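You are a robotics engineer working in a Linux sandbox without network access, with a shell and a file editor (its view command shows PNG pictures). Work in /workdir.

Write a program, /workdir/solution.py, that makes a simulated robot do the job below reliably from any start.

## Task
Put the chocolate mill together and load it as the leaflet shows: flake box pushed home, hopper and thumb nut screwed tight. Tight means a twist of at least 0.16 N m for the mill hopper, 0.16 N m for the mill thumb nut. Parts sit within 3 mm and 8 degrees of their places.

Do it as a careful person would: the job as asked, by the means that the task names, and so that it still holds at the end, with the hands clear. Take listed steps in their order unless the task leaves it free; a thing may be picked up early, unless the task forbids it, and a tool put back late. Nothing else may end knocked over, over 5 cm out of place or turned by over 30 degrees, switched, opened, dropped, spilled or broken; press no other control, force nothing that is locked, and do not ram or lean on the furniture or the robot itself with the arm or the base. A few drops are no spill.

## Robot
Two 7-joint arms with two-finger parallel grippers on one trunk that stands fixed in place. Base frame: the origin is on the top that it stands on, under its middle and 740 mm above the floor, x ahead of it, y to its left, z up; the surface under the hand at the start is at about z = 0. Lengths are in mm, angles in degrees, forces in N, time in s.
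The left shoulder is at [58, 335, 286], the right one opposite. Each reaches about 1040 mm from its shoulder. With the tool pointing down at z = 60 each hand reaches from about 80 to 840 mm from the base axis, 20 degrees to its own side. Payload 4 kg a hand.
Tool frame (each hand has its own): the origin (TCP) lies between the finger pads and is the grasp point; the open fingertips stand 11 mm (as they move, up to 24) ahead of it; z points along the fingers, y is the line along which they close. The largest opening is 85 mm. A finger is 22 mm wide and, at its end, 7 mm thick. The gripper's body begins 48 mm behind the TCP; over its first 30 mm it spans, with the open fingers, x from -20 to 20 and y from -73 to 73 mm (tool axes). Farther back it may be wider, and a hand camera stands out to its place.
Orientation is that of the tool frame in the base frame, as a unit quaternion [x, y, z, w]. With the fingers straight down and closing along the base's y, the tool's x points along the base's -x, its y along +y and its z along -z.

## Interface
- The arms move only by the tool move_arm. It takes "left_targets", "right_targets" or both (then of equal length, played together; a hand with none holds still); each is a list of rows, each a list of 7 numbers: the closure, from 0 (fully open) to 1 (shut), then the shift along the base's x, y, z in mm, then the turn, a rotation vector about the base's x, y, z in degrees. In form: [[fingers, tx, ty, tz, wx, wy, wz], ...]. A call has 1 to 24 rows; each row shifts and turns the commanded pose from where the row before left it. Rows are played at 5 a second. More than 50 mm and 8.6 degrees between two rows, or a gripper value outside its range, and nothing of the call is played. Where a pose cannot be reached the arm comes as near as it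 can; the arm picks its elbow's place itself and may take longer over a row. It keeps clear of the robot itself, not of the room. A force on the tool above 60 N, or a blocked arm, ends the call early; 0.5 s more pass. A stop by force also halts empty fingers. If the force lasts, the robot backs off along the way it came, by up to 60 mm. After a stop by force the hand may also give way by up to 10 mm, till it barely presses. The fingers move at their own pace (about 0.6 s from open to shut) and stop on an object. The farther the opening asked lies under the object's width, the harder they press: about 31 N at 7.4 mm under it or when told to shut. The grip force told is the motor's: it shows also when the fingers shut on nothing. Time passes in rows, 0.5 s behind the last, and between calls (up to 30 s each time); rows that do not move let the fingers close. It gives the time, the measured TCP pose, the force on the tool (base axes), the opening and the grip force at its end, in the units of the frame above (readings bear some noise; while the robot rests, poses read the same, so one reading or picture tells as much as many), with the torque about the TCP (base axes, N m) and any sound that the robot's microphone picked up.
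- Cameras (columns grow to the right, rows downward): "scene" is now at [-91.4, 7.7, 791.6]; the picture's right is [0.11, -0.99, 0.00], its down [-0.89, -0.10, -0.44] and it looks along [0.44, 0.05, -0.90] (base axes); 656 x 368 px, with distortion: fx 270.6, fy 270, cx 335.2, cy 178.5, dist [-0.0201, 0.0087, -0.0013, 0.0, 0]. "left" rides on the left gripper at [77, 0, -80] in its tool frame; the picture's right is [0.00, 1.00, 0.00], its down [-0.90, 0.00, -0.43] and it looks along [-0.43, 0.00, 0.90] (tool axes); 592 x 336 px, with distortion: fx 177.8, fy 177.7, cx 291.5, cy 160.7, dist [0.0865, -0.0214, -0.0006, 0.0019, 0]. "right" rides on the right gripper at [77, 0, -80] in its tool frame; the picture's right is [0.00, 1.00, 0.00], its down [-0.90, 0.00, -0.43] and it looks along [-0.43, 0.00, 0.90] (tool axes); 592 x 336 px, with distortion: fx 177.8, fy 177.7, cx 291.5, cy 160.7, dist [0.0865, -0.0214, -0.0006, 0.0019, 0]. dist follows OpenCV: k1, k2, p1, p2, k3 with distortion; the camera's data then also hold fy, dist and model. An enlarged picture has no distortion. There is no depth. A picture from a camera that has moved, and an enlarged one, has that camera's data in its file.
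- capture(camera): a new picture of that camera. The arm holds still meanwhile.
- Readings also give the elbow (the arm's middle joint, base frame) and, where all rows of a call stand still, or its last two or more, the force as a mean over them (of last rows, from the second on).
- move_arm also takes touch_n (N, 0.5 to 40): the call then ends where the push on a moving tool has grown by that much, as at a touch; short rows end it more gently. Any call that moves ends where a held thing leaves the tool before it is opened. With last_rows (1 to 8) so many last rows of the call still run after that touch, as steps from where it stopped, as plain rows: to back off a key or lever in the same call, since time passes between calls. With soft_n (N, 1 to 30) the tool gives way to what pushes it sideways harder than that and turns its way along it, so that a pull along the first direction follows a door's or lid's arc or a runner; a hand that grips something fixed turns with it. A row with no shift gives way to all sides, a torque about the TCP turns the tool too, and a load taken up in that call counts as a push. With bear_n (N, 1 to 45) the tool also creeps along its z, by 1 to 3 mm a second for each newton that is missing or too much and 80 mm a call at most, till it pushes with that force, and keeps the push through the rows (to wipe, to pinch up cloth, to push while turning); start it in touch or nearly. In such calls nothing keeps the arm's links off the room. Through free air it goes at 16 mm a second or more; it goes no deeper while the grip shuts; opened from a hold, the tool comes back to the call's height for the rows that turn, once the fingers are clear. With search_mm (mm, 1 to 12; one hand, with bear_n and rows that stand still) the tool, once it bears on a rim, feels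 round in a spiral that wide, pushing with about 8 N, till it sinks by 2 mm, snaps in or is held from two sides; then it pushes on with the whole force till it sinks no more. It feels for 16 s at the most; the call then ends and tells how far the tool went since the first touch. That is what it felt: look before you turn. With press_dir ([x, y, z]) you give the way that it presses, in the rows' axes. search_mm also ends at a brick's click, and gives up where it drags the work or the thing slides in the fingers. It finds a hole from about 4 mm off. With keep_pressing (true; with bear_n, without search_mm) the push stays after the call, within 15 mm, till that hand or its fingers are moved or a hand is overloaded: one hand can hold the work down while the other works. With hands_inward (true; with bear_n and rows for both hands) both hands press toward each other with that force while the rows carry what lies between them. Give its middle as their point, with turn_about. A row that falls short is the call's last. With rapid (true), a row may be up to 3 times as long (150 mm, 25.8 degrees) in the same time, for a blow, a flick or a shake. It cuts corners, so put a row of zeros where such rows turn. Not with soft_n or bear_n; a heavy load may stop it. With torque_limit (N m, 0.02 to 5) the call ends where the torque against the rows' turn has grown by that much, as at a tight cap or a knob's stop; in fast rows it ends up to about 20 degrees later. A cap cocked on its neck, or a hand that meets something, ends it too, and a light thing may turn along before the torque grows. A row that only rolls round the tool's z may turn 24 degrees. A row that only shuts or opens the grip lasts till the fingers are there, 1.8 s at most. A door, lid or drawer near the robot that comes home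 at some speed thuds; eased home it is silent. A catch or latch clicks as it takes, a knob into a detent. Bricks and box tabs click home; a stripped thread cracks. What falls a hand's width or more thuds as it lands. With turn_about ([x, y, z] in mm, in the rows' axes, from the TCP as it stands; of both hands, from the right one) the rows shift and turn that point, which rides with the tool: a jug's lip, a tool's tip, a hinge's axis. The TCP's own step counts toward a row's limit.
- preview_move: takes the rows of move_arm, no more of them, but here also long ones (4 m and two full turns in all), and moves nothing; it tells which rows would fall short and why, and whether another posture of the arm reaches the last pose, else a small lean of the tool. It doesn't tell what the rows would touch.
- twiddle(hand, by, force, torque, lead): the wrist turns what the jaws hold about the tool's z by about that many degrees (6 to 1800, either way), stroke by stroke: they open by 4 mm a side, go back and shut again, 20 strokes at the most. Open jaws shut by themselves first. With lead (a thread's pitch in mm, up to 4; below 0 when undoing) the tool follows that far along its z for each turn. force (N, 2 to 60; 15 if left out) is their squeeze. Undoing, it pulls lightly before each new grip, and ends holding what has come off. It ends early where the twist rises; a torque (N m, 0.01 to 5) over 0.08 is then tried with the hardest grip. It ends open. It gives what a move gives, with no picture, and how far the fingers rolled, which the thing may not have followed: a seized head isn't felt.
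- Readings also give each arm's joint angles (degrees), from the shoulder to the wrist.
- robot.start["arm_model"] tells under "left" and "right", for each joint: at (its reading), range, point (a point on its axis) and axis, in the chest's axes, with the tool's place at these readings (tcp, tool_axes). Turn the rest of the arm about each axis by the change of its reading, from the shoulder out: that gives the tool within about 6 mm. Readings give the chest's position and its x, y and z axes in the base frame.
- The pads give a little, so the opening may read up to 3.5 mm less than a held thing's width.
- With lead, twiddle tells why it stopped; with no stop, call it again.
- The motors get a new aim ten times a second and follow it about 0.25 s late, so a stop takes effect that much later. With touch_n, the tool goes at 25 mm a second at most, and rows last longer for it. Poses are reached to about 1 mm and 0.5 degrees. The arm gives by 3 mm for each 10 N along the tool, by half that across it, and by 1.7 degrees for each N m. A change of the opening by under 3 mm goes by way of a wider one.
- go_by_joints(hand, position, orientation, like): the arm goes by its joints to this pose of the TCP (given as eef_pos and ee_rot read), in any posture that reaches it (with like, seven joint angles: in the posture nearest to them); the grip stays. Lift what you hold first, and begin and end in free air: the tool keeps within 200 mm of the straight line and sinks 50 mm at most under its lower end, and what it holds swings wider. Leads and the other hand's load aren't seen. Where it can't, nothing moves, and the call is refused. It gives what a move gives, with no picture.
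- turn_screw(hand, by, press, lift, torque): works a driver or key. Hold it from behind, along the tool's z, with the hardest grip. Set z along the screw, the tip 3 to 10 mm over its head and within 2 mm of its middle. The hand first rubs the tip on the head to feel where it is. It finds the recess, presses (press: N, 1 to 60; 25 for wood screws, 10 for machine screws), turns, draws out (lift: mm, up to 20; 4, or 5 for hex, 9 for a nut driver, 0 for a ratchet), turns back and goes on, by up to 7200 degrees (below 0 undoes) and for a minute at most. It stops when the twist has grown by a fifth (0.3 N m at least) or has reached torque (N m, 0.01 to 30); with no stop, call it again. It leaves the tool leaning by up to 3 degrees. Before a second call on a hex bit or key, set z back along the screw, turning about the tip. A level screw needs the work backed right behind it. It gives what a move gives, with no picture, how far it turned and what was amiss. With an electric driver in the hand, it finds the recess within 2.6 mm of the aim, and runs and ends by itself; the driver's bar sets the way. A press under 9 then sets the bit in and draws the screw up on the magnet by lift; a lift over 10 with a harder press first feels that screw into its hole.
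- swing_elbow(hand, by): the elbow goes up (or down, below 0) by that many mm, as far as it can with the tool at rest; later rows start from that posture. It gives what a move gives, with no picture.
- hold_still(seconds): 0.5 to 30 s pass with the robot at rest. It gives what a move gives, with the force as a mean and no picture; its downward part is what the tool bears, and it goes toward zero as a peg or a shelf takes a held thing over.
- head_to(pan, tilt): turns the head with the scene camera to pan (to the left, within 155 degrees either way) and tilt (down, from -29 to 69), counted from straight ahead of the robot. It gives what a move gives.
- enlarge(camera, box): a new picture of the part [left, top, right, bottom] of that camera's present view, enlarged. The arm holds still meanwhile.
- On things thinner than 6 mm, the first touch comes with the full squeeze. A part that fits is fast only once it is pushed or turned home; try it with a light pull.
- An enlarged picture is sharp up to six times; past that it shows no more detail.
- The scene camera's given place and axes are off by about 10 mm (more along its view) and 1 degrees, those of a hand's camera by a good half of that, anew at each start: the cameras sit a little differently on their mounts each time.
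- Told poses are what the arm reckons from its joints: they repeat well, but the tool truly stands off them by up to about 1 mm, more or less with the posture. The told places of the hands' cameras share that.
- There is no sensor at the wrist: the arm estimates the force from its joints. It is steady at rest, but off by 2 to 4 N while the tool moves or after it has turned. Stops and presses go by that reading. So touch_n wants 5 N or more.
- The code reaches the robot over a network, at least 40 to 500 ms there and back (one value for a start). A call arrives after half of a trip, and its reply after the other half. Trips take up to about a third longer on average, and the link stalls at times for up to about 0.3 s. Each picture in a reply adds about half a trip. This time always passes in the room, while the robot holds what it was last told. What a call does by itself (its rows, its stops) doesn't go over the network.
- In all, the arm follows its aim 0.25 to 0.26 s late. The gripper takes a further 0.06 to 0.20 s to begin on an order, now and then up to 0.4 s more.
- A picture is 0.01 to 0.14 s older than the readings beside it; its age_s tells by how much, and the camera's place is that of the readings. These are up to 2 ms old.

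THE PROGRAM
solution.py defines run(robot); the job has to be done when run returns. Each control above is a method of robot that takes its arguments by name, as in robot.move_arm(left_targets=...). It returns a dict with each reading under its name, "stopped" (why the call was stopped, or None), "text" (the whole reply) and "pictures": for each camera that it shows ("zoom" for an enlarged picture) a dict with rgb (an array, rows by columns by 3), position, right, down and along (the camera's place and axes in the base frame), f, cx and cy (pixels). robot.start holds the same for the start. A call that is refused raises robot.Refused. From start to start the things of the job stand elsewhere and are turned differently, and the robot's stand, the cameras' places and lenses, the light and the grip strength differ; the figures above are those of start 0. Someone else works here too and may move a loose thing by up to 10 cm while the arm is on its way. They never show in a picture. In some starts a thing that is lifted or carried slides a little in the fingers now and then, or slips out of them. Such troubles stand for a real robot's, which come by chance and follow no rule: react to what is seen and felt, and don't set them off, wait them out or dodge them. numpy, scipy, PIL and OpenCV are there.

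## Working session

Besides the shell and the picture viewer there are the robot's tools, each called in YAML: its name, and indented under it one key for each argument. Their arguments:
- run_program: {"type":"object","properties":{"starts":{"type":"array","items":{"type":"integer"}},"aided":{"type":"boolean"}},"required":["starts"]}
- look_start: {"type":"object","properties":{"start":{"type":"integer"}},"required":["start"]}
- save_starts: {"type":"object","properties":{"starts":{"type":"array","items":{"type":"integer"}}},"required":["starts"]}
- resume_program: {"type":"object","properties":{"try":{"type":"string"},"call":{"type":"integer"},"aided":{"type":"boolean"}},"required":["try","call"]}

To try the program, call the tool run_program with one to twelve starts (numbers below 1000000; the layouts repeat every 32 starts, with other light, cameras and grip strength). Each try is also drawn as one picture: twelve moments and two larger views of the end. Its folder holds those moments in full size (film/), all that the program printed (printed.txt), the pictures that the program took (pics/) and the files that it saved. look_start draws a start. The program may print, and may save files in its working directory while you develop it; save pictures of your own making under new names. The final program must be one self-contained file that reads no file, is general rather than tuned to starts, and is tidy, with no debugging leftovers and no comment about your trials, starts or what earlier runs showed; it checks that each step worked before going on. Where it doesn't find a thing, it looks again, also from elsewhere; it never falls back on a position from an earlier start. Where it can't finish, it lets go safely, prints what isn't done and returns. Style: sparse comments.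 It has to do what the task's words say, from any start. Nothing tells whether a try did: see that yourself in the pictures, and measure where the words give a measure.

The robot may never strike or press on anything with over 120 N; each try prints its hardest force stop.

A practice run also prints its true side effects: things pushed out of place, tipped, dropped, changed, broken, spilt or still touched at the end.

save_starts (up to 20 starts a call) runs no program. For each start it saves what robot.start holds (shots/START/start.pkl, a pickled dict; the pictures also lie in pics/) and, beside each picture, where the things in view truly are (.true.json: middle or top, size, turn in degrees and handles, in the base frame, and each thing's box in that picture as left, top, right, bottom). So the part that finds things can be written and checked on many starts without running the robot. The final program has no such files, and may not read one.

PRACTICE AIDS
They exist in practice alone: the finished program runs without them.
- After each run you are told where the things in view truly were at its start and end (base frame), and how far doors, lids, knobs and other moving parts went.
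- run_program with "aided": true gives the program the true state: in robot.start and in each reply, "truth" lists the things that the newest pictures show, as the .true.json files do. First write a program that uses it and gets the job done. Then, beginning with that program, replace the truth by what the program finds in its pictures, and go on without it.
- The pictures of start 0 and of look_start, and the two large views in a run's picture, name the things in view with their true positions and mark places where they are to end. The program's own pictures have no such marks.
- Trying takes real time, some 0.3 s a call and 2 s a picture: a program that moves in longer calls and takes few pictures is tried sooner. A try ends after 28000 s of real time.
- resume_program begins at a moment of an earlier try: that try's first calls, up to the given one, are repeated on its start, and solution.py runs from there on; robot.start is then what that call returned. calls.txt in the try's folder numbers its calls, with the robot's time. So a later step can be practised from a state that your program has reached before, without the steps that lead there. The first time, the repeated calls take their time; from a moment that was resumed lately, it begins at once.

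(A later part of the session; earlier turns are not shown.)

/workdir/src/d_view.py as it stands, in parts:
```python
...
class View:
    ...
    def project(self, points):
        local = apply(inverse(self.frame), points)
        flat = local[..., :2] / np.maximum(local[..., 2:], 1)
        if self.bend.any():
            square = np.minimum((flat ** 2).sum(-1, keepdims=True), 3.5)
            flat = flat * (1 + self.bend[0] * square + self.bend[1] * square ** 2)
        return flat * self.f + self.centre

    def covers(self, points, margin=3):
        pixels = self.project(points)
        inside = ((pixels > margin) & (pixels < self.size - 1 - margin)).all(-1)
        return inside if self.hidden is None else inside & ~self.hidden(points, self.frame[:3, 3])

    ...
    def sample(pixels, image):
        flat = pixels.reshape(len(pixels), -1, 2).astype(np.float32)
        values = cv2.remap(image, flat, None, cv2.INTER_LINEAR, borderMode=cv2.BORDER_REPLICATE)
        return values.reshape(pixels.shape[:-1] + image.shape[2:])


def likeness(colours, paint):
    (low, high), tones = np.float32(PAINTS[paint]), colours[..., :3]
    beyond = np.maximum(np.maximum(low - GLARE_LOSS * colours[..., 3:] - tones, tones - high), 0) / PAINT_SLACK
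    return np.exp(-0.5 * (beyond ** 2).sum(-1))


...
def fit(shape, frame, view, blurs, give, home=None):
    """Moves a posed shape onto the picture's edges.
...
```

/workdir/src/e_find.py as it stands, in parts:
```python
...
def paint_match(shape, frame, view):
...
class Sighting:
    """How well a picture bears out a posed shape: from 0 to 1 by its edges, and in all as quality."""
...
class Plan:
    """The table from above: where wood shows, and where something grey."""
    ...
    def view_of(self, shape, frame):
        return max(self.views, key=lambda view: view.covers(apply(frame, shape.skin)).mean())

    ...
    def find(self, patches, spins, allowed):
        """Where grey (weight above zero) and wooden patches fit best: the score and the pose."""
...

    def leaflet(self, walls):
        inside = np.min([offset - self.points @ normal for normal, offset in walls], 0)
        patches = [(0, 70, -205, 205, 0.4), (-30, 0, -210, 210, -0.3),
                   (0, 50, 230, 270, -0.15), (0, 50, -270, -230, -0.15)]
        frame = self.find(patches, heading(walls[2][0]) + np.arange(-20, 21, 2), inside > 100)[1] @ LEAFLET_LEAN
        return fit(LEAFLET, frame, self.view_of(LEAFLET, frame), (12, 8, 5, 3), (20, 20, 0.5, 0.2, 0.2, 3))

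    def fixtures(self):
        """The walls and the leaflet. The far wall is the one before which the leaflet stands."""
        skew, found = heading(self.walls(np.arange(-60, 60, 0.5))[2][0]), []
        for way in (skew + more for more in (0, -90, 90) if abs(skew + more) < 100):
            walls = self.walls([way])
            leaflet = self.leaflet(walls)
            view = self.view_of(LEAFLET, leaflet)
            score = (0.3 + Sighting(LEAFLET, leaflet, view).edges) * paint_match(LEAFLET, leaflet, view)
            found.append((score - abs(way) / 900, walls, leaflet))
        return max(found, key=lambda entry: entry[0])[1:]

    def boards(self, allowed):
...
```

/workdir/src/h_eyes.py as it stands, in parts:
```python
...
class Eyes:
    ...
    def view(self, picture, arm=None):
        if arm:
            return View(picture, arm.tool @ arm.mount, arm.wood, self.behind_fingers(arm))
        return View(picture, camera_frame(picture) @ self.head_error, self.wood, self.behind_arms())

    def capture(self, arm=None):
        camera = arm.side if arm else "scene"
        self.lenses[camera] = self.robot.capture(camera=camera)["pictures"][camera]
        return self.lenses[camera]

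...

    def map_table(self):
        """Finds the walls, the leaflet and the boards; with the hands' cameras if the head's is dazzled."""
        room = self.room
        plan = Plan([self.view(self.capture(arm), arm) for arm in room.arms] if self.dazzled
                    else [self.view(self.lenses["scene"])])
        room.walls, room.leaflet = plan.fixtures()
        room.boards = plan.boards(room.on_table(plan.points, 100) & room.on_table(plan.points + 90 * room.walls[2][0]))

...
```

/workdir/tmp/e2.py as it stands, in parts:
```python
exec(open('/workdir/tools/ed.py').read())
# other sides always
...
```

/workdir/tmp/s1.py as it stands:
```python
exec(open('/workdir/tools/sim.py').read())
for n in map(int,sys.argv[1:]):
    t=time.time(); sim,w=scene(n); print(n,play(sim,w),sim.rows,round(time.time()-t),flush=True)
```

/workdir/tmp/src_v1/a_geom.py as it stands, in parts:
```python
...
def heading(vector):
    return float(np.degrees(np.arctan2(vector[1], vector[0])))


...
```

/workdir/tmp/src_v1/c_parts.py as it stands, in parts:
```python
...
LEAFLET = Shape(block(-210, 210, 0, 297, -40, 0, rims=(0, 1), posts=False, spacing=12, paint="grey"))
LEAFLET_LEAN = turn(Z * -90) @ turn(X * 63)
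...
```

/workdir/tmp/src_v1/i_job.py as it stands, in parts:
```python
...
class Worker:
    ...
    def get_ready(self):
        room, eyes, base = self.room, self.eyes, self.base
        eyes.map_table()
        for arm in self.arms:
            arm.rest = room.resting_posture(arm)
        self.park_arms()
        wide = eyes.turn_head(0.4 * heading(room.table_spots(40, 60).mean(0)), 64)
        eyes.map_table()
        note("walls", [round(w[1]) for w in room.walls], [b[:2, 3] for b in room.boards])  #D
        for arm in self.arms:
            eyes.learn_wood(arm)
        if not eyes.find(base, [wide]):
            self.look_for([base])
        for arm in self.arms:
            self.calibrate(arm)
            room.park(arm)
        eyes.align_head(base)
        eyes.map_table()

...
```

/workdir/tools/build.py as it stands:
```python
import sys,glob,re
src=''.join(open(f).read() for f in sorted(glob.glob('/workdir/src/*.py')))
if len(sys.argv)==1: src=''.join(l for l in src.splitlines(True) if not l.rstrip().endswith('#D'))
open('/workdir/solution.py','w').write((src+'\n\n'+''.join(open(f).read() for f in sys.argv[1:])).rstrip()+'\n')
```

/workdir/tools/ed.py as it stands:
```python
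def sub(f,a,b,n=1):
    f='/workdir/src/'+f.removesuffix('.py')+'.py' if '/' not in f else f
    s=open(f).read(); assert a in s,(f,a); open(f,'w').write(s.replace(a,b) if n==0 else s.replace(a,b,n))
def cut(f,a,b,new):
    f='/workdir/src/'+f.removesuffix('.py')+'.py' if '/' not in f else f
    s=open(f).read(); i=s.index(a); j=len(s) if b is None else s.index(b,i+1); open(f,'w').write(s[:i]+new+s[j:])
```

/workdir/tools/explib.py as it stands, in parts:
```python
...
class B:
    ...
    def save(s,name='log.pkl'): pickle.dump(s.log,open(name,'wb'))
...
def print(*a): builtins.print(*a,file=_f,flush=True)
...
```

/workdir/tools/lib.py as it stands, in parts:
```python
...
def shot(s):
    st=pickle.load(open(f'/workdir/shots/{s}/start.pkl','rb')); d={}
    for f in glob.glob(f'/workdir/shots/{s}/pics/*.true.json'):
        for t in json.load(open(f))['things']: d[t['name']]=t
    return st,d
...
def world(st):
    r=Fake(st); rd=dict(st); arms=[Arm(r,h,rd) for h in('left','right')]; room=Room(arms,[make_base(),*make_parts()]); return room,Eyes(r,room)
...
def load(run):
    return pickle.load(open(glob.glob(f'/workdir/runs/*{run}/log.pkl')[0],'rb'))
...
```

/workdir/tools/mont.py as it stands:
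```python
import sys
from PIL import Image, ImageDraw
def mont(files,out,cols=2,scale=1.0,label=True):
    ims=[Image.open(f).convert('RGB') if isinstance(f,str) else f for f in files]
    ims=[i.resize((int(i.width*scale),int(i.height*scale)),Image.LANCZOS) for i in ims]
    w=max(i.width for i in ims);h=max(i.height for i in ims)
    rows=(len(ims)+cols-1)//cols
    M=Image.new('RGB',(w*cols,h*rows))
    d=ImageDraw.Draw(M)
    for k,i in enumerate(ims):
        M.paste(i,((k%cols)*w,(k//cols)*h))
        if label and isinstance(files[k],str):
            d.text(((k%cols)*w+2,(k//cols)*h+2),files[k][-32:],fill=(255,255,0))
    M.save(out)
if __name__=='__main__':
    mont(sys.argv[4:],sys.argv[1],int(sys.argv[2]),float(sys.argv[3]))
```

```bash
cd /workdir && cat src/f_arm.py && cat tools/dev.py && cat tools/ed.py && python3 tools/mont.py tmp/m.png 2 1.3 shots/1067/pics/000_scene.png shots/1067/pics/000_left.png shots/1067/pics/000_right.png shots/1001/pics/000_scene.png
```

```text
# ---------------------------------------------------------------- arms

UPPER_ARM, FOREARM, WRIST_TO_TCP, LINK_RADIUS = 420.8, 314.4, 309.5, 48
TOUCH = 7
JOINT_LOW = np.array([-170, -120, -170, 15, -170, 10, -171])
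JOINT_HIGH = np.array([170, 120, 170, 143, 170, 115, 171])
JOINT_SIGNS = {"left": np.array([-1, 1, 1, 1, 1, 1, 1]), "right": np.array([1, 1, -1, 1, -1, 1, -1])}


class Setback(Exception):
    """A step went wrong and may be tried again; blame is how much that counts against the arm and grip."""

    blame = 1


class Mishap(Setback):
    """A thing has slipped or been moved."""

    blame = 0.4


class NoWay(Setback):
    """No clear way leads to a pose; nothing has moved."""


def chain(shoulder, angles):
    """The tool's pose, and each joint's place and axis."""
    frame, places, axes = pose(shoulder), [], []
    for axis, angle, link in zip((Z, Y, Z, Y, Z, Y, Z), angles, (0, 0, UPPER_ARM, 0, FOREARM, 0, WRIST_TO_TCP)):
        places.append(frame[:3, 3])
        axes.append(frame[:3, :3] @ axis)
        frame = frame @ turn(axis * angle) @ shift(0, 0, link)
    return frame * (-1, -1, 1, 1), np.array(places), np.array(axes)


def posture(shoulder, tool, swivel=0):
    """Joint angles for a tool pose, the elbow swivelled so far from straight up."""
    wrist = apply(tool, -Z * WRIST_TO_TCP) - shoulder
    span, line = np.clip(length(wrist), 120, UPPER_ARM + FOREARM - 0.01), unit(wrist)
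    up = apply(turn(line * swivel), unit(Z - line * line[2]))
    along = (UPPER_ARM ** 2 - FOREARM ** 2 + span ** 2) / (2 * span)
    upper = unit(line * along + up * np.sqrt(UPPER_ARM ** 2 - along ** 2))
    hinge = np.cross(up, line)
    rest = np.stack([np.cross(hinge, upper), hinge, upper], 1)
    first = min((ball_angles(rest, sign) for sign in (1, -1)), key=lambda angles: abs(angles[2]))
    bend = angle_between(upper, line * span - upper * UPPER_ARM)
    rest = (rest @ turn(Y * bend)[:3, :3]).T @ tool[:3, :3] * (-1, -1, 1)
    return np.r_[first, bend, ball_angles(rest, 1)]


def ball_angles(rotation, sign):
    """Turns about z, y and z that make up a rotation."""
    first, second = heading(sign * rotation[:, 2]), sign * angle_between(Z, rotation[:, 2])
    return first, second, heading((turn(Z * first) @ turn(Y * second))[:3, :3].T @ rotation[:, 0])


def within_range(angles):
    return bool(((angles > JOINT_LOW) & (angles < JOINT_HIGH)).all())


def follow(shoulder, angles, tool):
    """The joints after a short step to that pose, with the least joint motion."""
    for _ in range(2):
        frame, places, axes = chain(shoulder, angles)
        slopes = np.c_[np.radians(np.cross(axes, frame[:3, 3] - places)), axes].T
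        angles = angles + np.linalg.pinv(slopes) @ difference(frame, tool)
    return angles


def straight(start, end, step=45.0, angle=8.0):
    """Poses along the straight way, without the first."""
    change = difference(start, end)
    count = int(max(length(change[:3]) / step, length(change[3:]) / angle)) + 1
    return [nudged(start, change[:3] * k / count, change[3:] * k / count) for k in range(1, count + 1)]


def through(start, goals, step=45.0, angle=8.0):
    return [frame for a, b in zip([start, *goals], goals) for frame in straight(a, b, step, angle)]


class Arm:
    """One arm with its hand and camera; load is the part that it holds, at held in the tool's frame."""

    def __init__(self, robot, side, readings):
        self.robot, self.side, self.readings = robot, side, readings
        self.shoulder = np.r_[robot.start["arm_model"][side]["point"][0][:2], robot.start["chest position"][2]]
        self.mount, self.opening, self.rest, self.wood = MOUNT, 85.0, None, None
        self.load, self.held, self.firm = None, None, False

    def reading(self, name):
        return np.array(self.readings[f"{self.side}_{name}"], float)

    @property
    def tool(self):
        return pose(self.reading("eef_pos"), Rotation.from_quat(self.reading("ee_rot")).as_matrix())

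    @property
    def angles(self):
        return self.reading("joint angles") * JOINT_SIGNS[self.side]

    @property
    def width(self):
        return float(self.reading("grip_width"))

    @property
    def twist(self):
        return float(self.reading("moment")[2])

    def call(self, control, **arguments):
        try:
            reply = getattr(self.robot, control)(**arguments)
        except self.robot.Refused as refusal:
            raise NoWay(f"{control} was refused: {refusal}") from refusal
        self.readings.update(reply)
        if self.load:
            self.load.frame = self.tool @ self.held
            if self.width < 4 or "left the tool" in (reply["stopped"] or ""):
                self.load.lose()
                self.load, self.opening = None, 85.0
                raise Mishap("it slipped out of the fingers")
        return reply

    def play(self, changes, **options):
        """Plays shifts and turns as rows; tells whether a touch that was asked for ended them."""
        rows = [[float(np.clip(1 - self.opening / 85, 0, 1)), *map(float, change)] for change in changes]
        for first in range(0, len(rows), 24):
            stopped = self.call("move_arm", **{f"{self.side}_targets": rows[first:first + 24]}, **options)["stopped"]
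            if stopped and not options:
                raise Setback(f"the {self.side} arm was stopped: {stopped}")
            if stopped:
                return True
        return False

    def trace(self, frames, **options):
        return self.play([difference(a, b) for a, b in zip([self.tool, *frames], frames)], **options)

    def go(self, goal, step, **options):
        return self.trace(straight(self.tool, goal, step), **options)

    def feel(self, goal, step=5.0):
        """Goes slowly and stops at a touch, if a second try bears it out; gives the mm still to go."""
        left = np.inf
        for _ in range(5):
            self.go(goal, step, touch_n=TOUCH)
            before, left = left, length(goal[:3, 3] - self.tool[:3, 3])
            if left < 2.5 or left > before - 2:
                break
        return left

    def home_in(self, goal):
        """Makes up for what the arm has fallen short of the goal."""
        for _ in range(2):
            error = goal[:3, 3] - self.tool[:3, 3]
            if length(error * (1, 1, 0.5)) > 0.55:
                self.play([np.r_[0.7 * error, 0, 0, 0]])

    def set_opening(self, opening):
        self.opening = min(opening, 85.0)
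        self.play([np.zeros(6)])

    def take_posture(self, angles):
        tool = self.tool
        self.call("go_by_joints", hand=self.side, position=tool[:3, 3].tolist(),
                  orientation=Rotation.from_matrix(tool[:3, :3]).as_quat().tolist(),
                  like=(angles * JOINT_SIGNS[self.side]).tolist())

    def links(self, angles):
        """Points along the middle of the arm, from its foot to the gripper."""
        tool, places, _ = chain(self.shoulder, angles)
        knots = [self.shoulder * (1, 1, 0), places[0], places[3], places[5], apply(tool, -Z * 160)]
        return np.concatenate([np.linspace(a, b, 10) for a, b in zip(knots, knots[1:])])

    def bulk(self, angles=None):
        """Middles of balls, as thick as the links, that cover the arm and its hand."""
        angles = self.angles if angles is None else angles
        hand = [(0, -35, -20), (0, 35, -20), (0, -35, -70), (0, 35, -70), (0, 0, -115), (70, 0, -95), (-30, 0, -165)]
        return np.concatenate([self.links(angles), apply(chain(self.shoulder, angles)[0], hand)])


import pickle as _pk, time as _time, traceback as _tb
_out=[]; _log=[]; _state={'clock':0,'truth':{}}
np.set_printoptions(precision=2,suppress=True,linewidth=200)
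def note(*a): _out.append(f"{_state['clock']:6.1f} "+' '.join(f'{v:.2f}' if isinstance(v,float) else str(v) for v in a))
def P(T): return 'None' if T is None else f"{T[:3,3]} yaw {heading(T[:3,0]):.1f} tilt {angle_between(T[:3,2],Z):.1f}"
def keep(tag,thing,view,**k):
    _log.append(dict(kind='keep',tag=tag,name=thing.name,frame=thing.frame,cam=view.frame,wood=view.wood,pic=_state['pic'],call=_state['call'],**k))
class Rec:
    def __init__(s,r): s.r=r; s.start=r.start; s.Refused=r.Refused; s.n=0; _log.append(dict(kind='start',reply=r.start))
    def __getattr__(s,name):
        def f(**k):
            s.n+=1; t=_time.time()
            try: r=getattr(s.r,name)(**k)
            except s.Refused as e: note('   #',s.n,name,'REFUSED',e); _log.append(dict(kind='refused',name=name,args=k,text=str(e))); raise
            _state['clock']=r.get('clock',_state['clock']); _state['call']=s.n
            if r.get('pictures'): _state['pic']=len(_log)
            _log.append(dict(kind='call',n=s.n,name=name,args=k,reply=r,real=_time.time()-t))
            h=k.get('hand') or ('left' if 'left_targets' in k else 'right' if 'right_targets' in k else None)
            if h:
                ex=[l[:110] for l in r['text'].split('\n') if not l.startswith(('clock','left_','right_','chest','head','left joints','right joints','truth'))]
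                o={a:b for a,b in k.items() if a not in('left_targets','right_targets','hand','position','orientation','like')}
                note('   #',s.n,name[:4],h[0],len(k.get(h+'_targets',[])),o or '',r[h+'_eef_pos'],'F',r[h+'_wrist_force'],'Mz',r[h+'_moment'][2],'w',r[h+'_grip_width'],r[h+'_grasp_force'],'J',np.round(r[h+'_joint angles']).astype(int).tolist(),ex or '')
            return r
        return f
_run=run
def run(robot):
    t=_time.time(); c=_time.process_time()
    try: _run(Rec(robot))
    except Exception: note(_tb.format_exc()); print(_tb.format_exc()[-700:])
    finally:
        print('real',round(_time.time()-t),'cpu',round(_time.process_time()-c),'began',_time.strftime('%H:%M:%S',_time.gmtime(t)))
        open('out.txt','w').write('\n'.join(_out)+'\n'); _pk.dump(_log,open('log.pkl','wb'))
def sub(f,a,b,n=1):
    f='/workdir/src/'+f.removesuffix('.py')+'.py' if '/' not in f else f
    s=open(f).read(); assert a in s,(f,a); open(f,'w').write(s.replace(a,b) if n==0 else s.replace(a,b,n))
def cut(f,a,b,new):
    f='/workdir/src/'+f.removesuffix('.py')+'.py' if '/' not in f else f
    s=open(f).read(); i=s.index(a); j=len(s) if b is None else s.index(b,i+1); open(f,'w').write(s[:i]+new+s[j:])
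```

View /workdir/tmp/m.png

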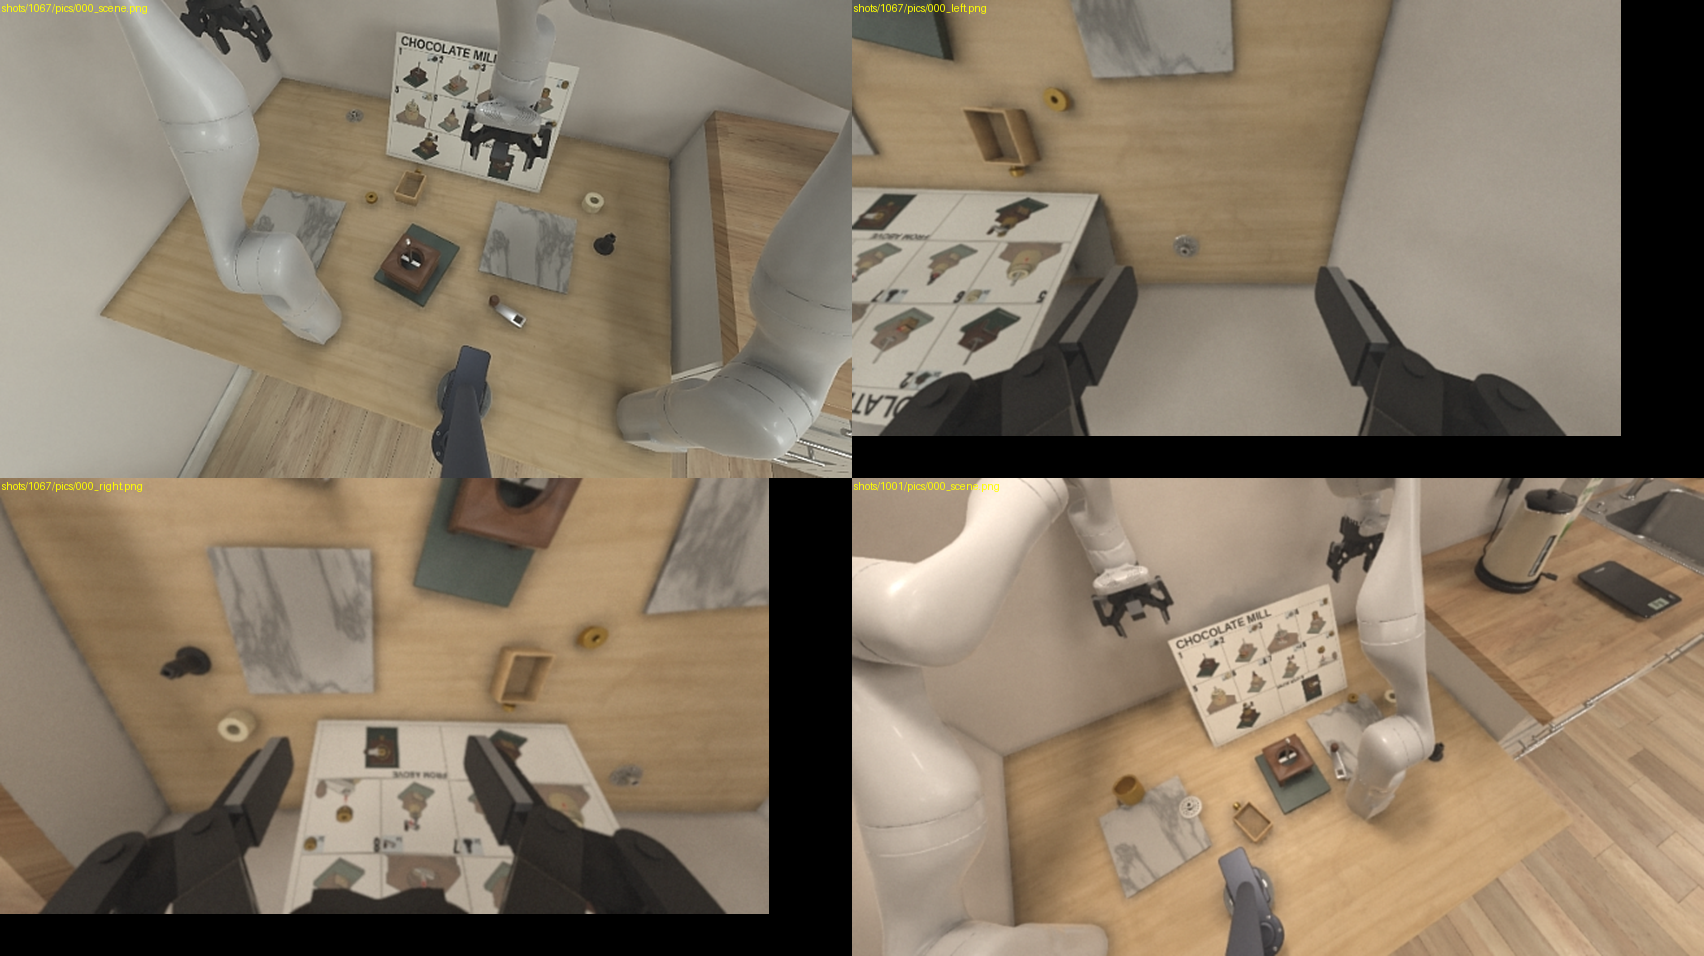

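```bash
cd /workdir && cat > tmp/w2.py <<'E'
exec(open('/workdir/tools/lib.py').read())
def cands(plan):
    skew, found = heading(plan.walls(np.arange(-60, 60, 0.5))[2][0]), []
    for way in (skew + more for more in (0, -90, 90) if abs(skew + more) < 100):
        walls = plan.walls([way]); leaflet = plan.leaflet(walls); view = plan.view_of(LEAFLET, leaflet)
        e,p=Sighting(LEAFLET, leaflet, view).edges,paint_match(LEAFLET, leaflet, view)
        n,o=walls[2]
        found.append(np.round([way,(0.3+e)*p*100,e*100,p*100,*[w[1] for w in walls],*leaflet[:2,3],o-leaflet[:3,3]@n]).astype(int).tolist())
    return found
for n in map(int,sys.argv[1:]):
    st,tr=shot(n); room,eyes=world(st)
    h=[eyes.view(st['pictures']['scene'])]; a=[eyes.view(st['pictures'][arm.side],arm) for arm in room.arms]
    print(n,'head',cands(Plan(h))); print(n,'hands',cands(Plan(a))); print(n,'all',cands(Plan(h+a)))
    pl=Plan(h); Image.fromarray(np.uint8(np.c_[pl.wood,pl.grey][::-1,::-1]*255)).save('/workdir/tmp/m.png')
E
python3 tmp/w2.py 11 1035 1067
```

```text
11 head [[0, 89, 68, 91, 415, 780, 750, 532, 132, 218], [-90, 27, 36, 41, 245, 925, 415, 474, 6, 421], [90, 18, 28, 31, 925, 245, 780, 209, 342, 438]]
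11 hands [[0, 82, 62, 89, 395, 800, 755, 520, 153, 235], [-90, 18, 37, 27, 425, 745, 395, 254, 34, 429], [90, 31, 26, 56, 745, 425, 800, 473, -169, 969]]
11 all [[0, 89, 68, 91, 415, 800, 755, 532, 133, 223], [-90, 10, 10, 25, 200, 1010, 415, 235, 599, 1014], [90, 19, 28, 33, 1015, 200, 800, 208, 347, 453]]
1035 head [[0, 91, 65, 96, 395, 795, 755, 539, 149, 216], [-90, 12, 17, 25, 415, 755, 395, 264, -3, 392], [90, 28, 30, 47, 755, 415, 795, 315, -174, 969]]
1035 hands [[0, 100, 83, 89, 390, 795, 740, 528, 151, 212], [-90, 14, 15, 30, 430, 740, 390, 246, 32, 422], [90, 21, 56, 25, 740, 430, 795, 265, -167, 962]]
1035 all [[0, 100, 83, 89, 395, 795, 755, 528, 151, 227], [-90, 12, 17, 25, 420, 750, 395, 260, -3, 392], [90, 32, 31, 53, 750, 420, 795, 298, -174, 969]]
1067 head [[0, 28, 29, 48, 405, 820, 810, 298, 13, 512], [-90, 39, 34, 61, 365, 805, 405, 423, 27, 436], [90, 20, 35, 31, 805, 365, 820, 247, 398, 419]]
1067 hands [[0, 94, 82, 84, 375, 795, 740, 529, 146, 212], [-90, 22, 27, 38, 430, 740, 375, 253, 38, 415], [90, 0, 15, 0, 740, 430, 795, 275, -169, 961]]
1067 all [[-1, 95, 83, 84, 400, 815, 805, 529, 146, 278], [-91, 5, 8, 12, 365, 805, 400, 250, 588, 992], [89, 31, 23, 58, 805, 365, 815, 218, 349, 463]]
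```

View /workdir/tmp/m.png

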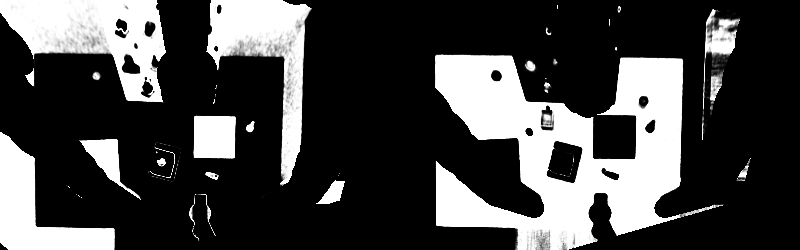

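```bash
cd /workdir && cat > tmp/w3.py <<'E'
exec(open('/workdir/tools/lib.py').read())
class PlanM(Plan):
    def __init__(self, views):
        self.views = views
        xs, ys = np.arange(-150, 1100, self.CELL), np.arange(-1000, 1000, self.CELL)
        self.points = np.stack(np.meshgrid(xs, ys, [0.0], indexing="ij"), -1)[:, :, 0]
        seen = np.array([view.covers(self.points.reshape(-1, 3)).reshape(len(xs), len(ys)) for view in views])
        colours = np.array([view.sample(view.project(self.points), view.colours) for view in views])
        self.wood, self.grey = (np.float32((likeness(colours, paint) * seen).sum(0)/np.maximum(seen.sum(0),1)) for paint in ("wood", "grey"))
ns=sorted(int(d.split('/')[-1]) for d in glob.glob('/workdir/shots/*'))[int(sys.argv[1])::2]; out={}
f=lambda a:np.array([heading(a[0][2][0]),*[w[1] for w in a[0]],*a[1][:2,3]])
for n in ns:
    st,tr=shot(n); room,eyes=world(st)
    h=[eyes.view(st['pictures']['scene'])]; a=[eyes.view(st['pictures'][arm.side],arm) for arm in room.arms]
    v=a if eyes.dazzled else h+a
    out[n]=[f(Plan(v).fixtures()),f(PlanM(v).fixtures())]
pickle.dump(out,open(f'/workdir/tmp/w3_{sys.argv[1]}.pkl','wb'))
E
export OMP_NUM_THREADS=1; (python3 tmp/w3.py 0 & python3 tmp/w3.py 1; wait)
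cat > tmp/w4.py <<'E'
import pickle,numpy as np
np.set_printoptions(precision=0,suppress=True,linewidth=170)
o={};[o.update(pickle.load(open(f'/workdir/tmp/w3_{k}.pkl','rb'))) for k in (0,1)]
med={l:np.median([v for n in o if n%32==l for v in o[n]],0) for l in range(32)}
for k in (0,1):
    e=np.array([o[n][k]-med[n%32] for n in o]); print(k,len(e),e.mean(0),e.std(0),e.min(0),e.max(0))
    for n in o:
        if (abs(o[n][k]-med[n%32])>(4,50,50,50,30,30)).any(): print('  ',n,n%32,o[n][k]-med[n%32])
E
python3 tmp/w4.py
```

```text
0 176 [ 0.  5.  5.  8. -1.  1.] [ 1. 14. 13. 11. 20. 21.] [  -2.  -28.  -30.  -15. -241.  -31.] [  4.  80.  48.  60.  36. 253.]
   56 24 [-0. -5. 10. 35. 36. -6.]
   99 3 [ 2. 80. -5. 50. 26. -6.]
   1036 12 [  0.   0.   0.   0. -33.   7.]
   1021 29 [  0.   5.   2.  -5. -13. -31.]
   1067 11 [-1. 15. 18. 60. -0. -4.]
   1073 17 [   0.    0.    5.    0. -241.  253.]
1 176 [-0. -3. -4. -5. -2.  2.] [ 1. 14. 11. 11. 35. 30.] [  -2.  -55.  -60.  -30. -457.  -31.] [  2. 105.  25.  70.  28. 380.]
   1036 12 [  -0.   -5.    5.  -20. -457.  380.]
   1046 22 [  2.  10. -60. -20. -10.  -6.]
   1001 9 [ -2. 105.  10. -28. -20.   9.]
   1021 29 [  0.   0. -22. -10. -13. -31.]
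   1067 11 [ -2. -15.  18.  70.   0.  -4.]
   1091 3 [ -1. -55.  15.  -5. -10.   3.]
```

```bash
cd /workdir && cat >> tmp/w4.py <<'E'
for l,m in med.items():
    a=np.radians(m[0]); n=np.array([np.cos(a),np.sin(a)]); t=np.array([-n[1],n[0]])
    print(l,m,round(m[3]-m[4:]@n),round(m[1]+m[4:]@t),round(m[2]-m[4:]@t))
E
python3 tmp/w4.py | tail -32; grep -n "LEAFLET\|TABLE_" src/c_parts.py
```

```text
0 [  0. 588. 600. 740. 517. -27.] 223 560 627
1 [  0. 580. 595. 645. 428.  32.] 216 610 565
2 [-45. 270. 892. 535. 484.  31.] 215 634 528
3 [  0. 685. 495. 740. 528. -97.] 212 588 592
4 [  0. 480. 698. 640. 418.  91.] 222 571 606
5 [  0. 635. 545. 745. 536. -72.] 209 563 617
6 [  0. 582. 598. 745. 540. -10.] 205 570 610
7 [   0.  728.  448.  592.  384. -195.] 208 532 643
8 [   0.  680.  498.  740.  536. -115.] 204 565 612
9 [   0.  735.  440.  588.  352. -272.] 236 463 712
10 [  0. 378. 800. 642. 395. 196.] 247 573 604
11 [ -0. 385. 798. 745. 529. 150.] 216 537 645
12 [  0. 425. 745. 695. 472. 110.] 223 535 635
13 [  -0.  675.  500.  740.  518. -176.] 220 504 671
14 [   0.  685.  492.  740.  525. -187.] 215 498 679
15 [ -0. 620. 550. 688. 473. -64.] 215 558 612
16 [  0. 630. 545. 695. 489. -70.] 206 560 615
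17 [   0.  735.  440.  700.  478. -173.] 223 560 615
18 [   0.  740.  430.  698.  476. -162.] 223 573 597
19 [  0. 632. 555. 738. 496.  42.] 242 674 513
20 [  0. 640. 540. 738. 520. -32.] 218 605 575
21 [   0.  638.  545.  748.  519. -100.] 229 537 645
22 [  0. 595. 595. 740. 524.  58.] 216 653 537
23 [   0.  628.  552.  698.  461. -116.] 236 511 669
24 [ -0. 575. 595. 740. 525. -23.] 215 557 613
25 [ -1. 378. 805. 738. 535. 169.] 205 554 629
26 [   0.  638.  548.  700.  459. -138.] 241 500 685
27 [  0. 382. 790. 742. 528. 109.] 214 491 681
28 [   0.  675.  502.  742.  533. -123.] 209 552 625
29 [  0. 385. 792. 740. 540. 232.] 200 617 560
30 [  0. 690. 498. 740. 502. -30.] 238 660 528
31 [   0.  732.  440.  692.  483. -190.] 209 542 630
200:TABLE_WIDTH, TABLE_DEPTH, COUNTER_HEIGHT, COUNTER_FREE = 1200, 830, 180, 140
203:LEAFLET = Shape(block(-210, 210, 0, 297, -40, 0, rims=(0, 1), posts=False, spacing=12, paint="grey"))
204:LEAFLET_LEAN = turn(Z * -90) @ turn(X * 63)
```

```bash
cd /workdir && cat > tmp/e3.py <<'E'
exec(open('/workdir/tools/ed.py').read())
cut('e_find','    def leaflet(self, walls):','    def fixtures','''    def leaflet(self, walls):
        right, left, far = (offset - self.points @ normal for normal, offset in walls)
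        allowed = (np.minimum(left, right) > 250) & (far > 100) & (far < 360)
        patches = [(0, 70, -205, 205, 0.4), (-30, 0, -210, 210, -0.3),
                   (0, 50, 230, 270, -0.15), (0, 50, -270, -230, -0.15)]
        frame = self.find(patches, heading(walls[2][0]) + np.arange(-20, 21, 2), allowed)[1] @ LEAFLET_LEAN
        return fit(LEAFLET, frame, self.view_of(LEAFLET, frame), (12, 8, 5, 3), (20, 20, 0.5, 0.2, 0.2, 3))

''')
cut('h_eyes','    def map_table(self):','        room.walls, room.leaflet = plan','''    def map_table(self, with_hands=False):
        """Finds the walls, the leaflet and the boards. The hands' cameras stand in if the head's is dazzled."""
        room, head = self.room, [] if self.dazzled else [self.view(self.lenses["scene"])]
        plan = Plan(head + [self.view(self.capture(arm), arm) for arm in room.arms if with_hands or not head])
''')
sub('i_job','''        eyes.map_table()
        for arm in self.arms:
            arm.rest''','''        eyes.map_table(with_hands=True)
        for arm in self.arms:
            arm.rest''')
E
python3 tmp/e3.py; sed -i 's/f(PlanM(v).fixtures())/f(Plan(a if eyes.dazzled else h).fixtures())/' tmp/w3.py; export OMP_NUM_THREADS=1; (python3 tmp/w3.py 0 & python3 tmp/w3.py 1; wait); python3 tmp/w4.py | head -n -32; cat src/d_view.py | sed -n 1,110p
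```

```text
0 176 [ 0.  2.  4.  4. -1. -1.] [ 1. 14. 13. 11.  9.  9.] [ -2. -35. -30. -22. -36. -32.] [ 4. 70. 45. 55. 34. 22.]
   56 24 [-1. -5.  8. 32. 34. -6.]
   99 3 [ 1. 70. -2. 42. 25. -7.]
   1036 12 [  0. -10.   0.   0. -36.   7.]
   1021 29 [ -0.   2.   2. -12. -13. -32.]
   1067 11 [-1.  5. 20. 55. -2. -3.]
1 176 [ 0. -3. -4. -2.  3. -0.] [ 1. 19. 19. 17. 13. 12.] [ -2. -75. -60. -48. -36. -38.] [ 2. 70. 42. 60. 42. 31.]
   40 8 [  0.  25.   0.  40.  32. -10.]
   56 24 [-1. -5. -2. 32. 35. -6.]
   58 26 [  2.  25. -52. -18.  -3. -10.]
   68 4 [  1.  15. -58. -38. -20. -30.]
   99 3 [  1.  70.  -8.  42.  29. -38.]
   1036 12 [  0. -10.  10. -35. -36.   7.]
   1046 22 [  1.   5. -60. -18. -12. -15.]
   1092 4 [  0. -60.  12.   2.   3.   9.]
   67 3 [  1. -20. -32. -48. -31.   4.]
   1021 29 [ -0.   2. -32. -18. -13. -32.]
   1051 27 [  0. -10.  12.  35.  34.   0.]
   1067 11 [-0. 10. 25. 60. 42. 10.]
   1069 13 [ 2.  0. -2. 20. 33. 20.]
   1091 3 [ -1. -75.  42.  -8.  -3.  31.]
# ---------------------------------------------------------------- pictures

# The range of each paint's tones, counted from those of the table's wood.
PAINTS = {
    "wood": ((-1.2, -0.05, -0.07), (0.5, 0.05, 0.09)),
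    "grey": ((-1.0, -0.26, -0.32), (0.7, -0.15, -0.19)),
    "steel": ((-0.6, -0.28, -0.34), (0.8, -0.11, -0.15)),
    "black": ((-1.8, -0.28, -0.36), (-0.5, -0.10, -0.16)),
    "green": ((-1.2, -0.52, -0.28), (-0.1, -0.27, -0.12)),
    "brown": ((-1.1, 0.08, -0.17), (-0.25, 0.32, 0.0)),
    "brass": ((-1.2, 0.04, 0.24), (0.3, 0.36, 0.75)),
    "beech": ((-1.0, 0.04, 0.03), (0.3, 0.18, 0.18)),
    "cream": ((-0.3, -0.20, -0.14), (0.7, -0.06, 0.03)),
}
PAINT_SLACK, GLARE_LOSS = np.float32([(0.12, 0.025, 0.03), (0, 0.25, 0)])


class View:
    """A picture as tones (brightness and two colour ratios, all logarithmic), with its camera."""

    def __init__(self, picture, frame=None, wood=(0, 0, 0), hidden=None):
        self.rgb = np.asarray(picture["rgb"])
        self.f, self.centre = float(picture["f"]), np.array([picture["cx"], picture["cy"]], float)
        self.bend = np.array(picture.get("dist", (0, 0))[:2], float)
        self.frame = camera_frame(picture) if frame is None else frame
        self.wood, self.hidden = np.float32(wood), hidden
        self.size = np.array(self.rgb.shape[1::-1])
        red, green, blue = cv2.split(np.log(cv2.GaussianBlur(self.rgb.astype(np.float32), (0, 0), 0.7) + 14))
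        self.tones = cv2.merge([(red + green + blue) / 3, 2 * (red - green), 1.5 * (green - blue)]) - self.wood

    def grain(self):
        """The contrast that plain surfaces show."""
        smooth = cv2.blur(self.tones, (1, 4))
        return float(np.percentile(length(smooth[::2, 2::2] - smooth[::2, :-2:2]), 40))

    def colours(self):
        """The tones and, as a fourth layer, the glare: where the red is overexposed."""
        return np.dstack([self.tones, np.minimum(3 * cv2.blur(np.float32(self.rgb[..., 0] > 250), (3, 3)), 1)])

    def around(self, point, radius, scale):
        """The part of the picture round a point, at so many pixels for one mm at most."""
        middle, half = self.project(point), 1.2 * radius * self.scale(point)
        low = np.clip(middle - half, 0, self.size - 16).astype(int)
        high = np.clip(middle + half, low + 16, self.size).astype(int)
        zoom = min(1.0, max(scale / self.scale(point), 12 / (high - low).min()))
        rgb = cv2.resize(self.rgb[low[1]:high[1], low[0]:high[0]], None, fx=zoom, fy=zoom,
                         interpolation=cv2.INTER_AREA)
        cx, cy = (self.centre - low + 0.5) * zoom - 0.5
        return View(dict(rgb=rgb, f=self.f * zoom, cx=cx, cy=cy, dist=self.bend), self.frame, self.wood, self.hidden)

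    def past(self, things):
        """The same picture, leaving out what these things hide."""
        posed = [(thing.shape, inverse(thing.frame)) for thing in things]

        def hidden(points, eye):
            behind = [shape.hides(apply(back, points), apply(back, eye)) for shape, back in posed]
            return np.any([self.hidden(points, eye), *behind], 0)

        view = copy.copy(self)
        view.hidden = hidden
        return view

    def ray(self, pixel):
        bent = (np.asarray(pixel, float) - self.centre) / self.f
        flat = bent
        for _ in range(4):
            flat = bent / (1 + self.bend[0] * (flat @ flat) + self.bend[1] * (flat @ flat) ** 2)
        return self.frame[:3, :3] @ np.r_[flat, 1]

    def point_at(self, pixel, height):
        ray = self.ray(pixel)
        return self.frame[:3, 3] + ray * (height - self.frame[2, 3]) / min(ray[2], -0.05)

    def project(self, points):
        local = apply(inverse(self.frame), points)
        flat = local[..., :2] / np.maximum(local[..., 2:], 1)
        if self.bend.any():
            square = np.minimum((flat ** 2).sum(-1, keepdims=True), 3.5)
            flat = flat * (1 + self.bend[0] * square + self.bend[1] * square ** 2)
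        return flat * self.f + self.centre

    def covers(self, points, margin=3):
        pixels = self.project(points)
        inside = ((pixels > margin) & (pixels < self.size - 1 - margin)).all(-1)
        return inside if self.hidden is None else inside & ~self.hidden(points, self.frame[:3, 3])

    def scale(self, point):
        """Pixels for one mm at that point."""
        return self.f / max((point - self.frame[:3, 3]) @ self.frame[:3, 2], 20)

    @staticmethod
    def sample(pixels, image):
        flat = pixels.reshape(len(pixels), -1, 2).astype(np.float32)
        values = cv2.remap(image, flat, None, cv2.INTER_LINEAR, borderMode=cv2.BORDER_REPLICATE)
        return values.reshape(pixels.shape[:-1] + image.shape[2:])


def likeness(colours, paint):
    (low, high), tones = np.float32(PAINTS[paint]), colours[..., :3]
    beyond = np.maximum(np.maximum(low - GLARE_LOSS * colours[..., 3:] - tones, tones - high), 0) / PAINT_SLACK
    return np.exp(-0.5 * (beyond ** 2).sum(-1))


def wood_tone(picture, spots):
    """The tone of the wood among those spots of the table."""
    view = View(picture)
    colours = view.sample(view.project(spots[view.covers(spots)]), view.colours)
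    wood = colours[colours[:, 2] >= np.percentile(colours[:, 2], [5, 85]).mean()]
```

```bash
cd /workdir && export OMP_NUM_THREADS=1; (timeout 500 python3 tmp/s1.py 7 9 14 27 > tmp/o1.txt 2>&1 & timeout 500 python3 tmp/s1.py 16 26 29 31 > tmp/o2.txt 2>&1; wait); tail -n 30 tmp/o1.txt tmp/o2.txt | cut -c1-220; python3 tools/build.py tools/dev.py
```

```text
==> tmp/o1.txt <==
7 ['disc0: stage', 'hopper0: stage', 'plate0: stage', 'nut0: stage'] 1022 18
9 ['made room', 'plate0: stage', 'crank0: stage'] 965 14
14 ['plate0: stage', 'crank0: stage'] 906 14
Traceback (most recent call last):
  File "/workdir/tmp/s1.py", line 3, in <module>
    t=time.time(); sim,w=scene(n); print(n,play(sim,w),sim.rows,round(time.time()-t),flush=True)
                         ~~~~~^^^
  File "<string>", line 30, in scene
  File "/workdir/src/h_eyes.py", line 72, in map_table
    plan = Plan(head + [self.view(self.capture(arm), arm) for arm in room.arms if with_hands or not head])
                                  ~~~~~~~~~~~~^^^^^
  File "/workdir/src/h_eyes.py", line 46, in capture
    self.lenses[camera] = self.robot.capture(camera=camera)["pictures"][camera]
                          ^^^^^^^^^^^^^^^^^^
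AttributeError: 'Sim' object has no attribute 'capture'

==> tmp/o2.txt <==
Traceback (most recent call last):
  File "/workdir/tmp/s1.py", line 3, in <module>
    t=time.time(); sim,w=scene(n); print(n,play(sim,w),sim.rows,round(time.time()-t),flush=True)
                         ~~~~~^^^
  File "<string>", line 29, in scene
  File "<string>", line 15, in shot
FileNotFoundError: [Errno 2] No such file or directory: '/workdir/shots/16/start.pkl'
```

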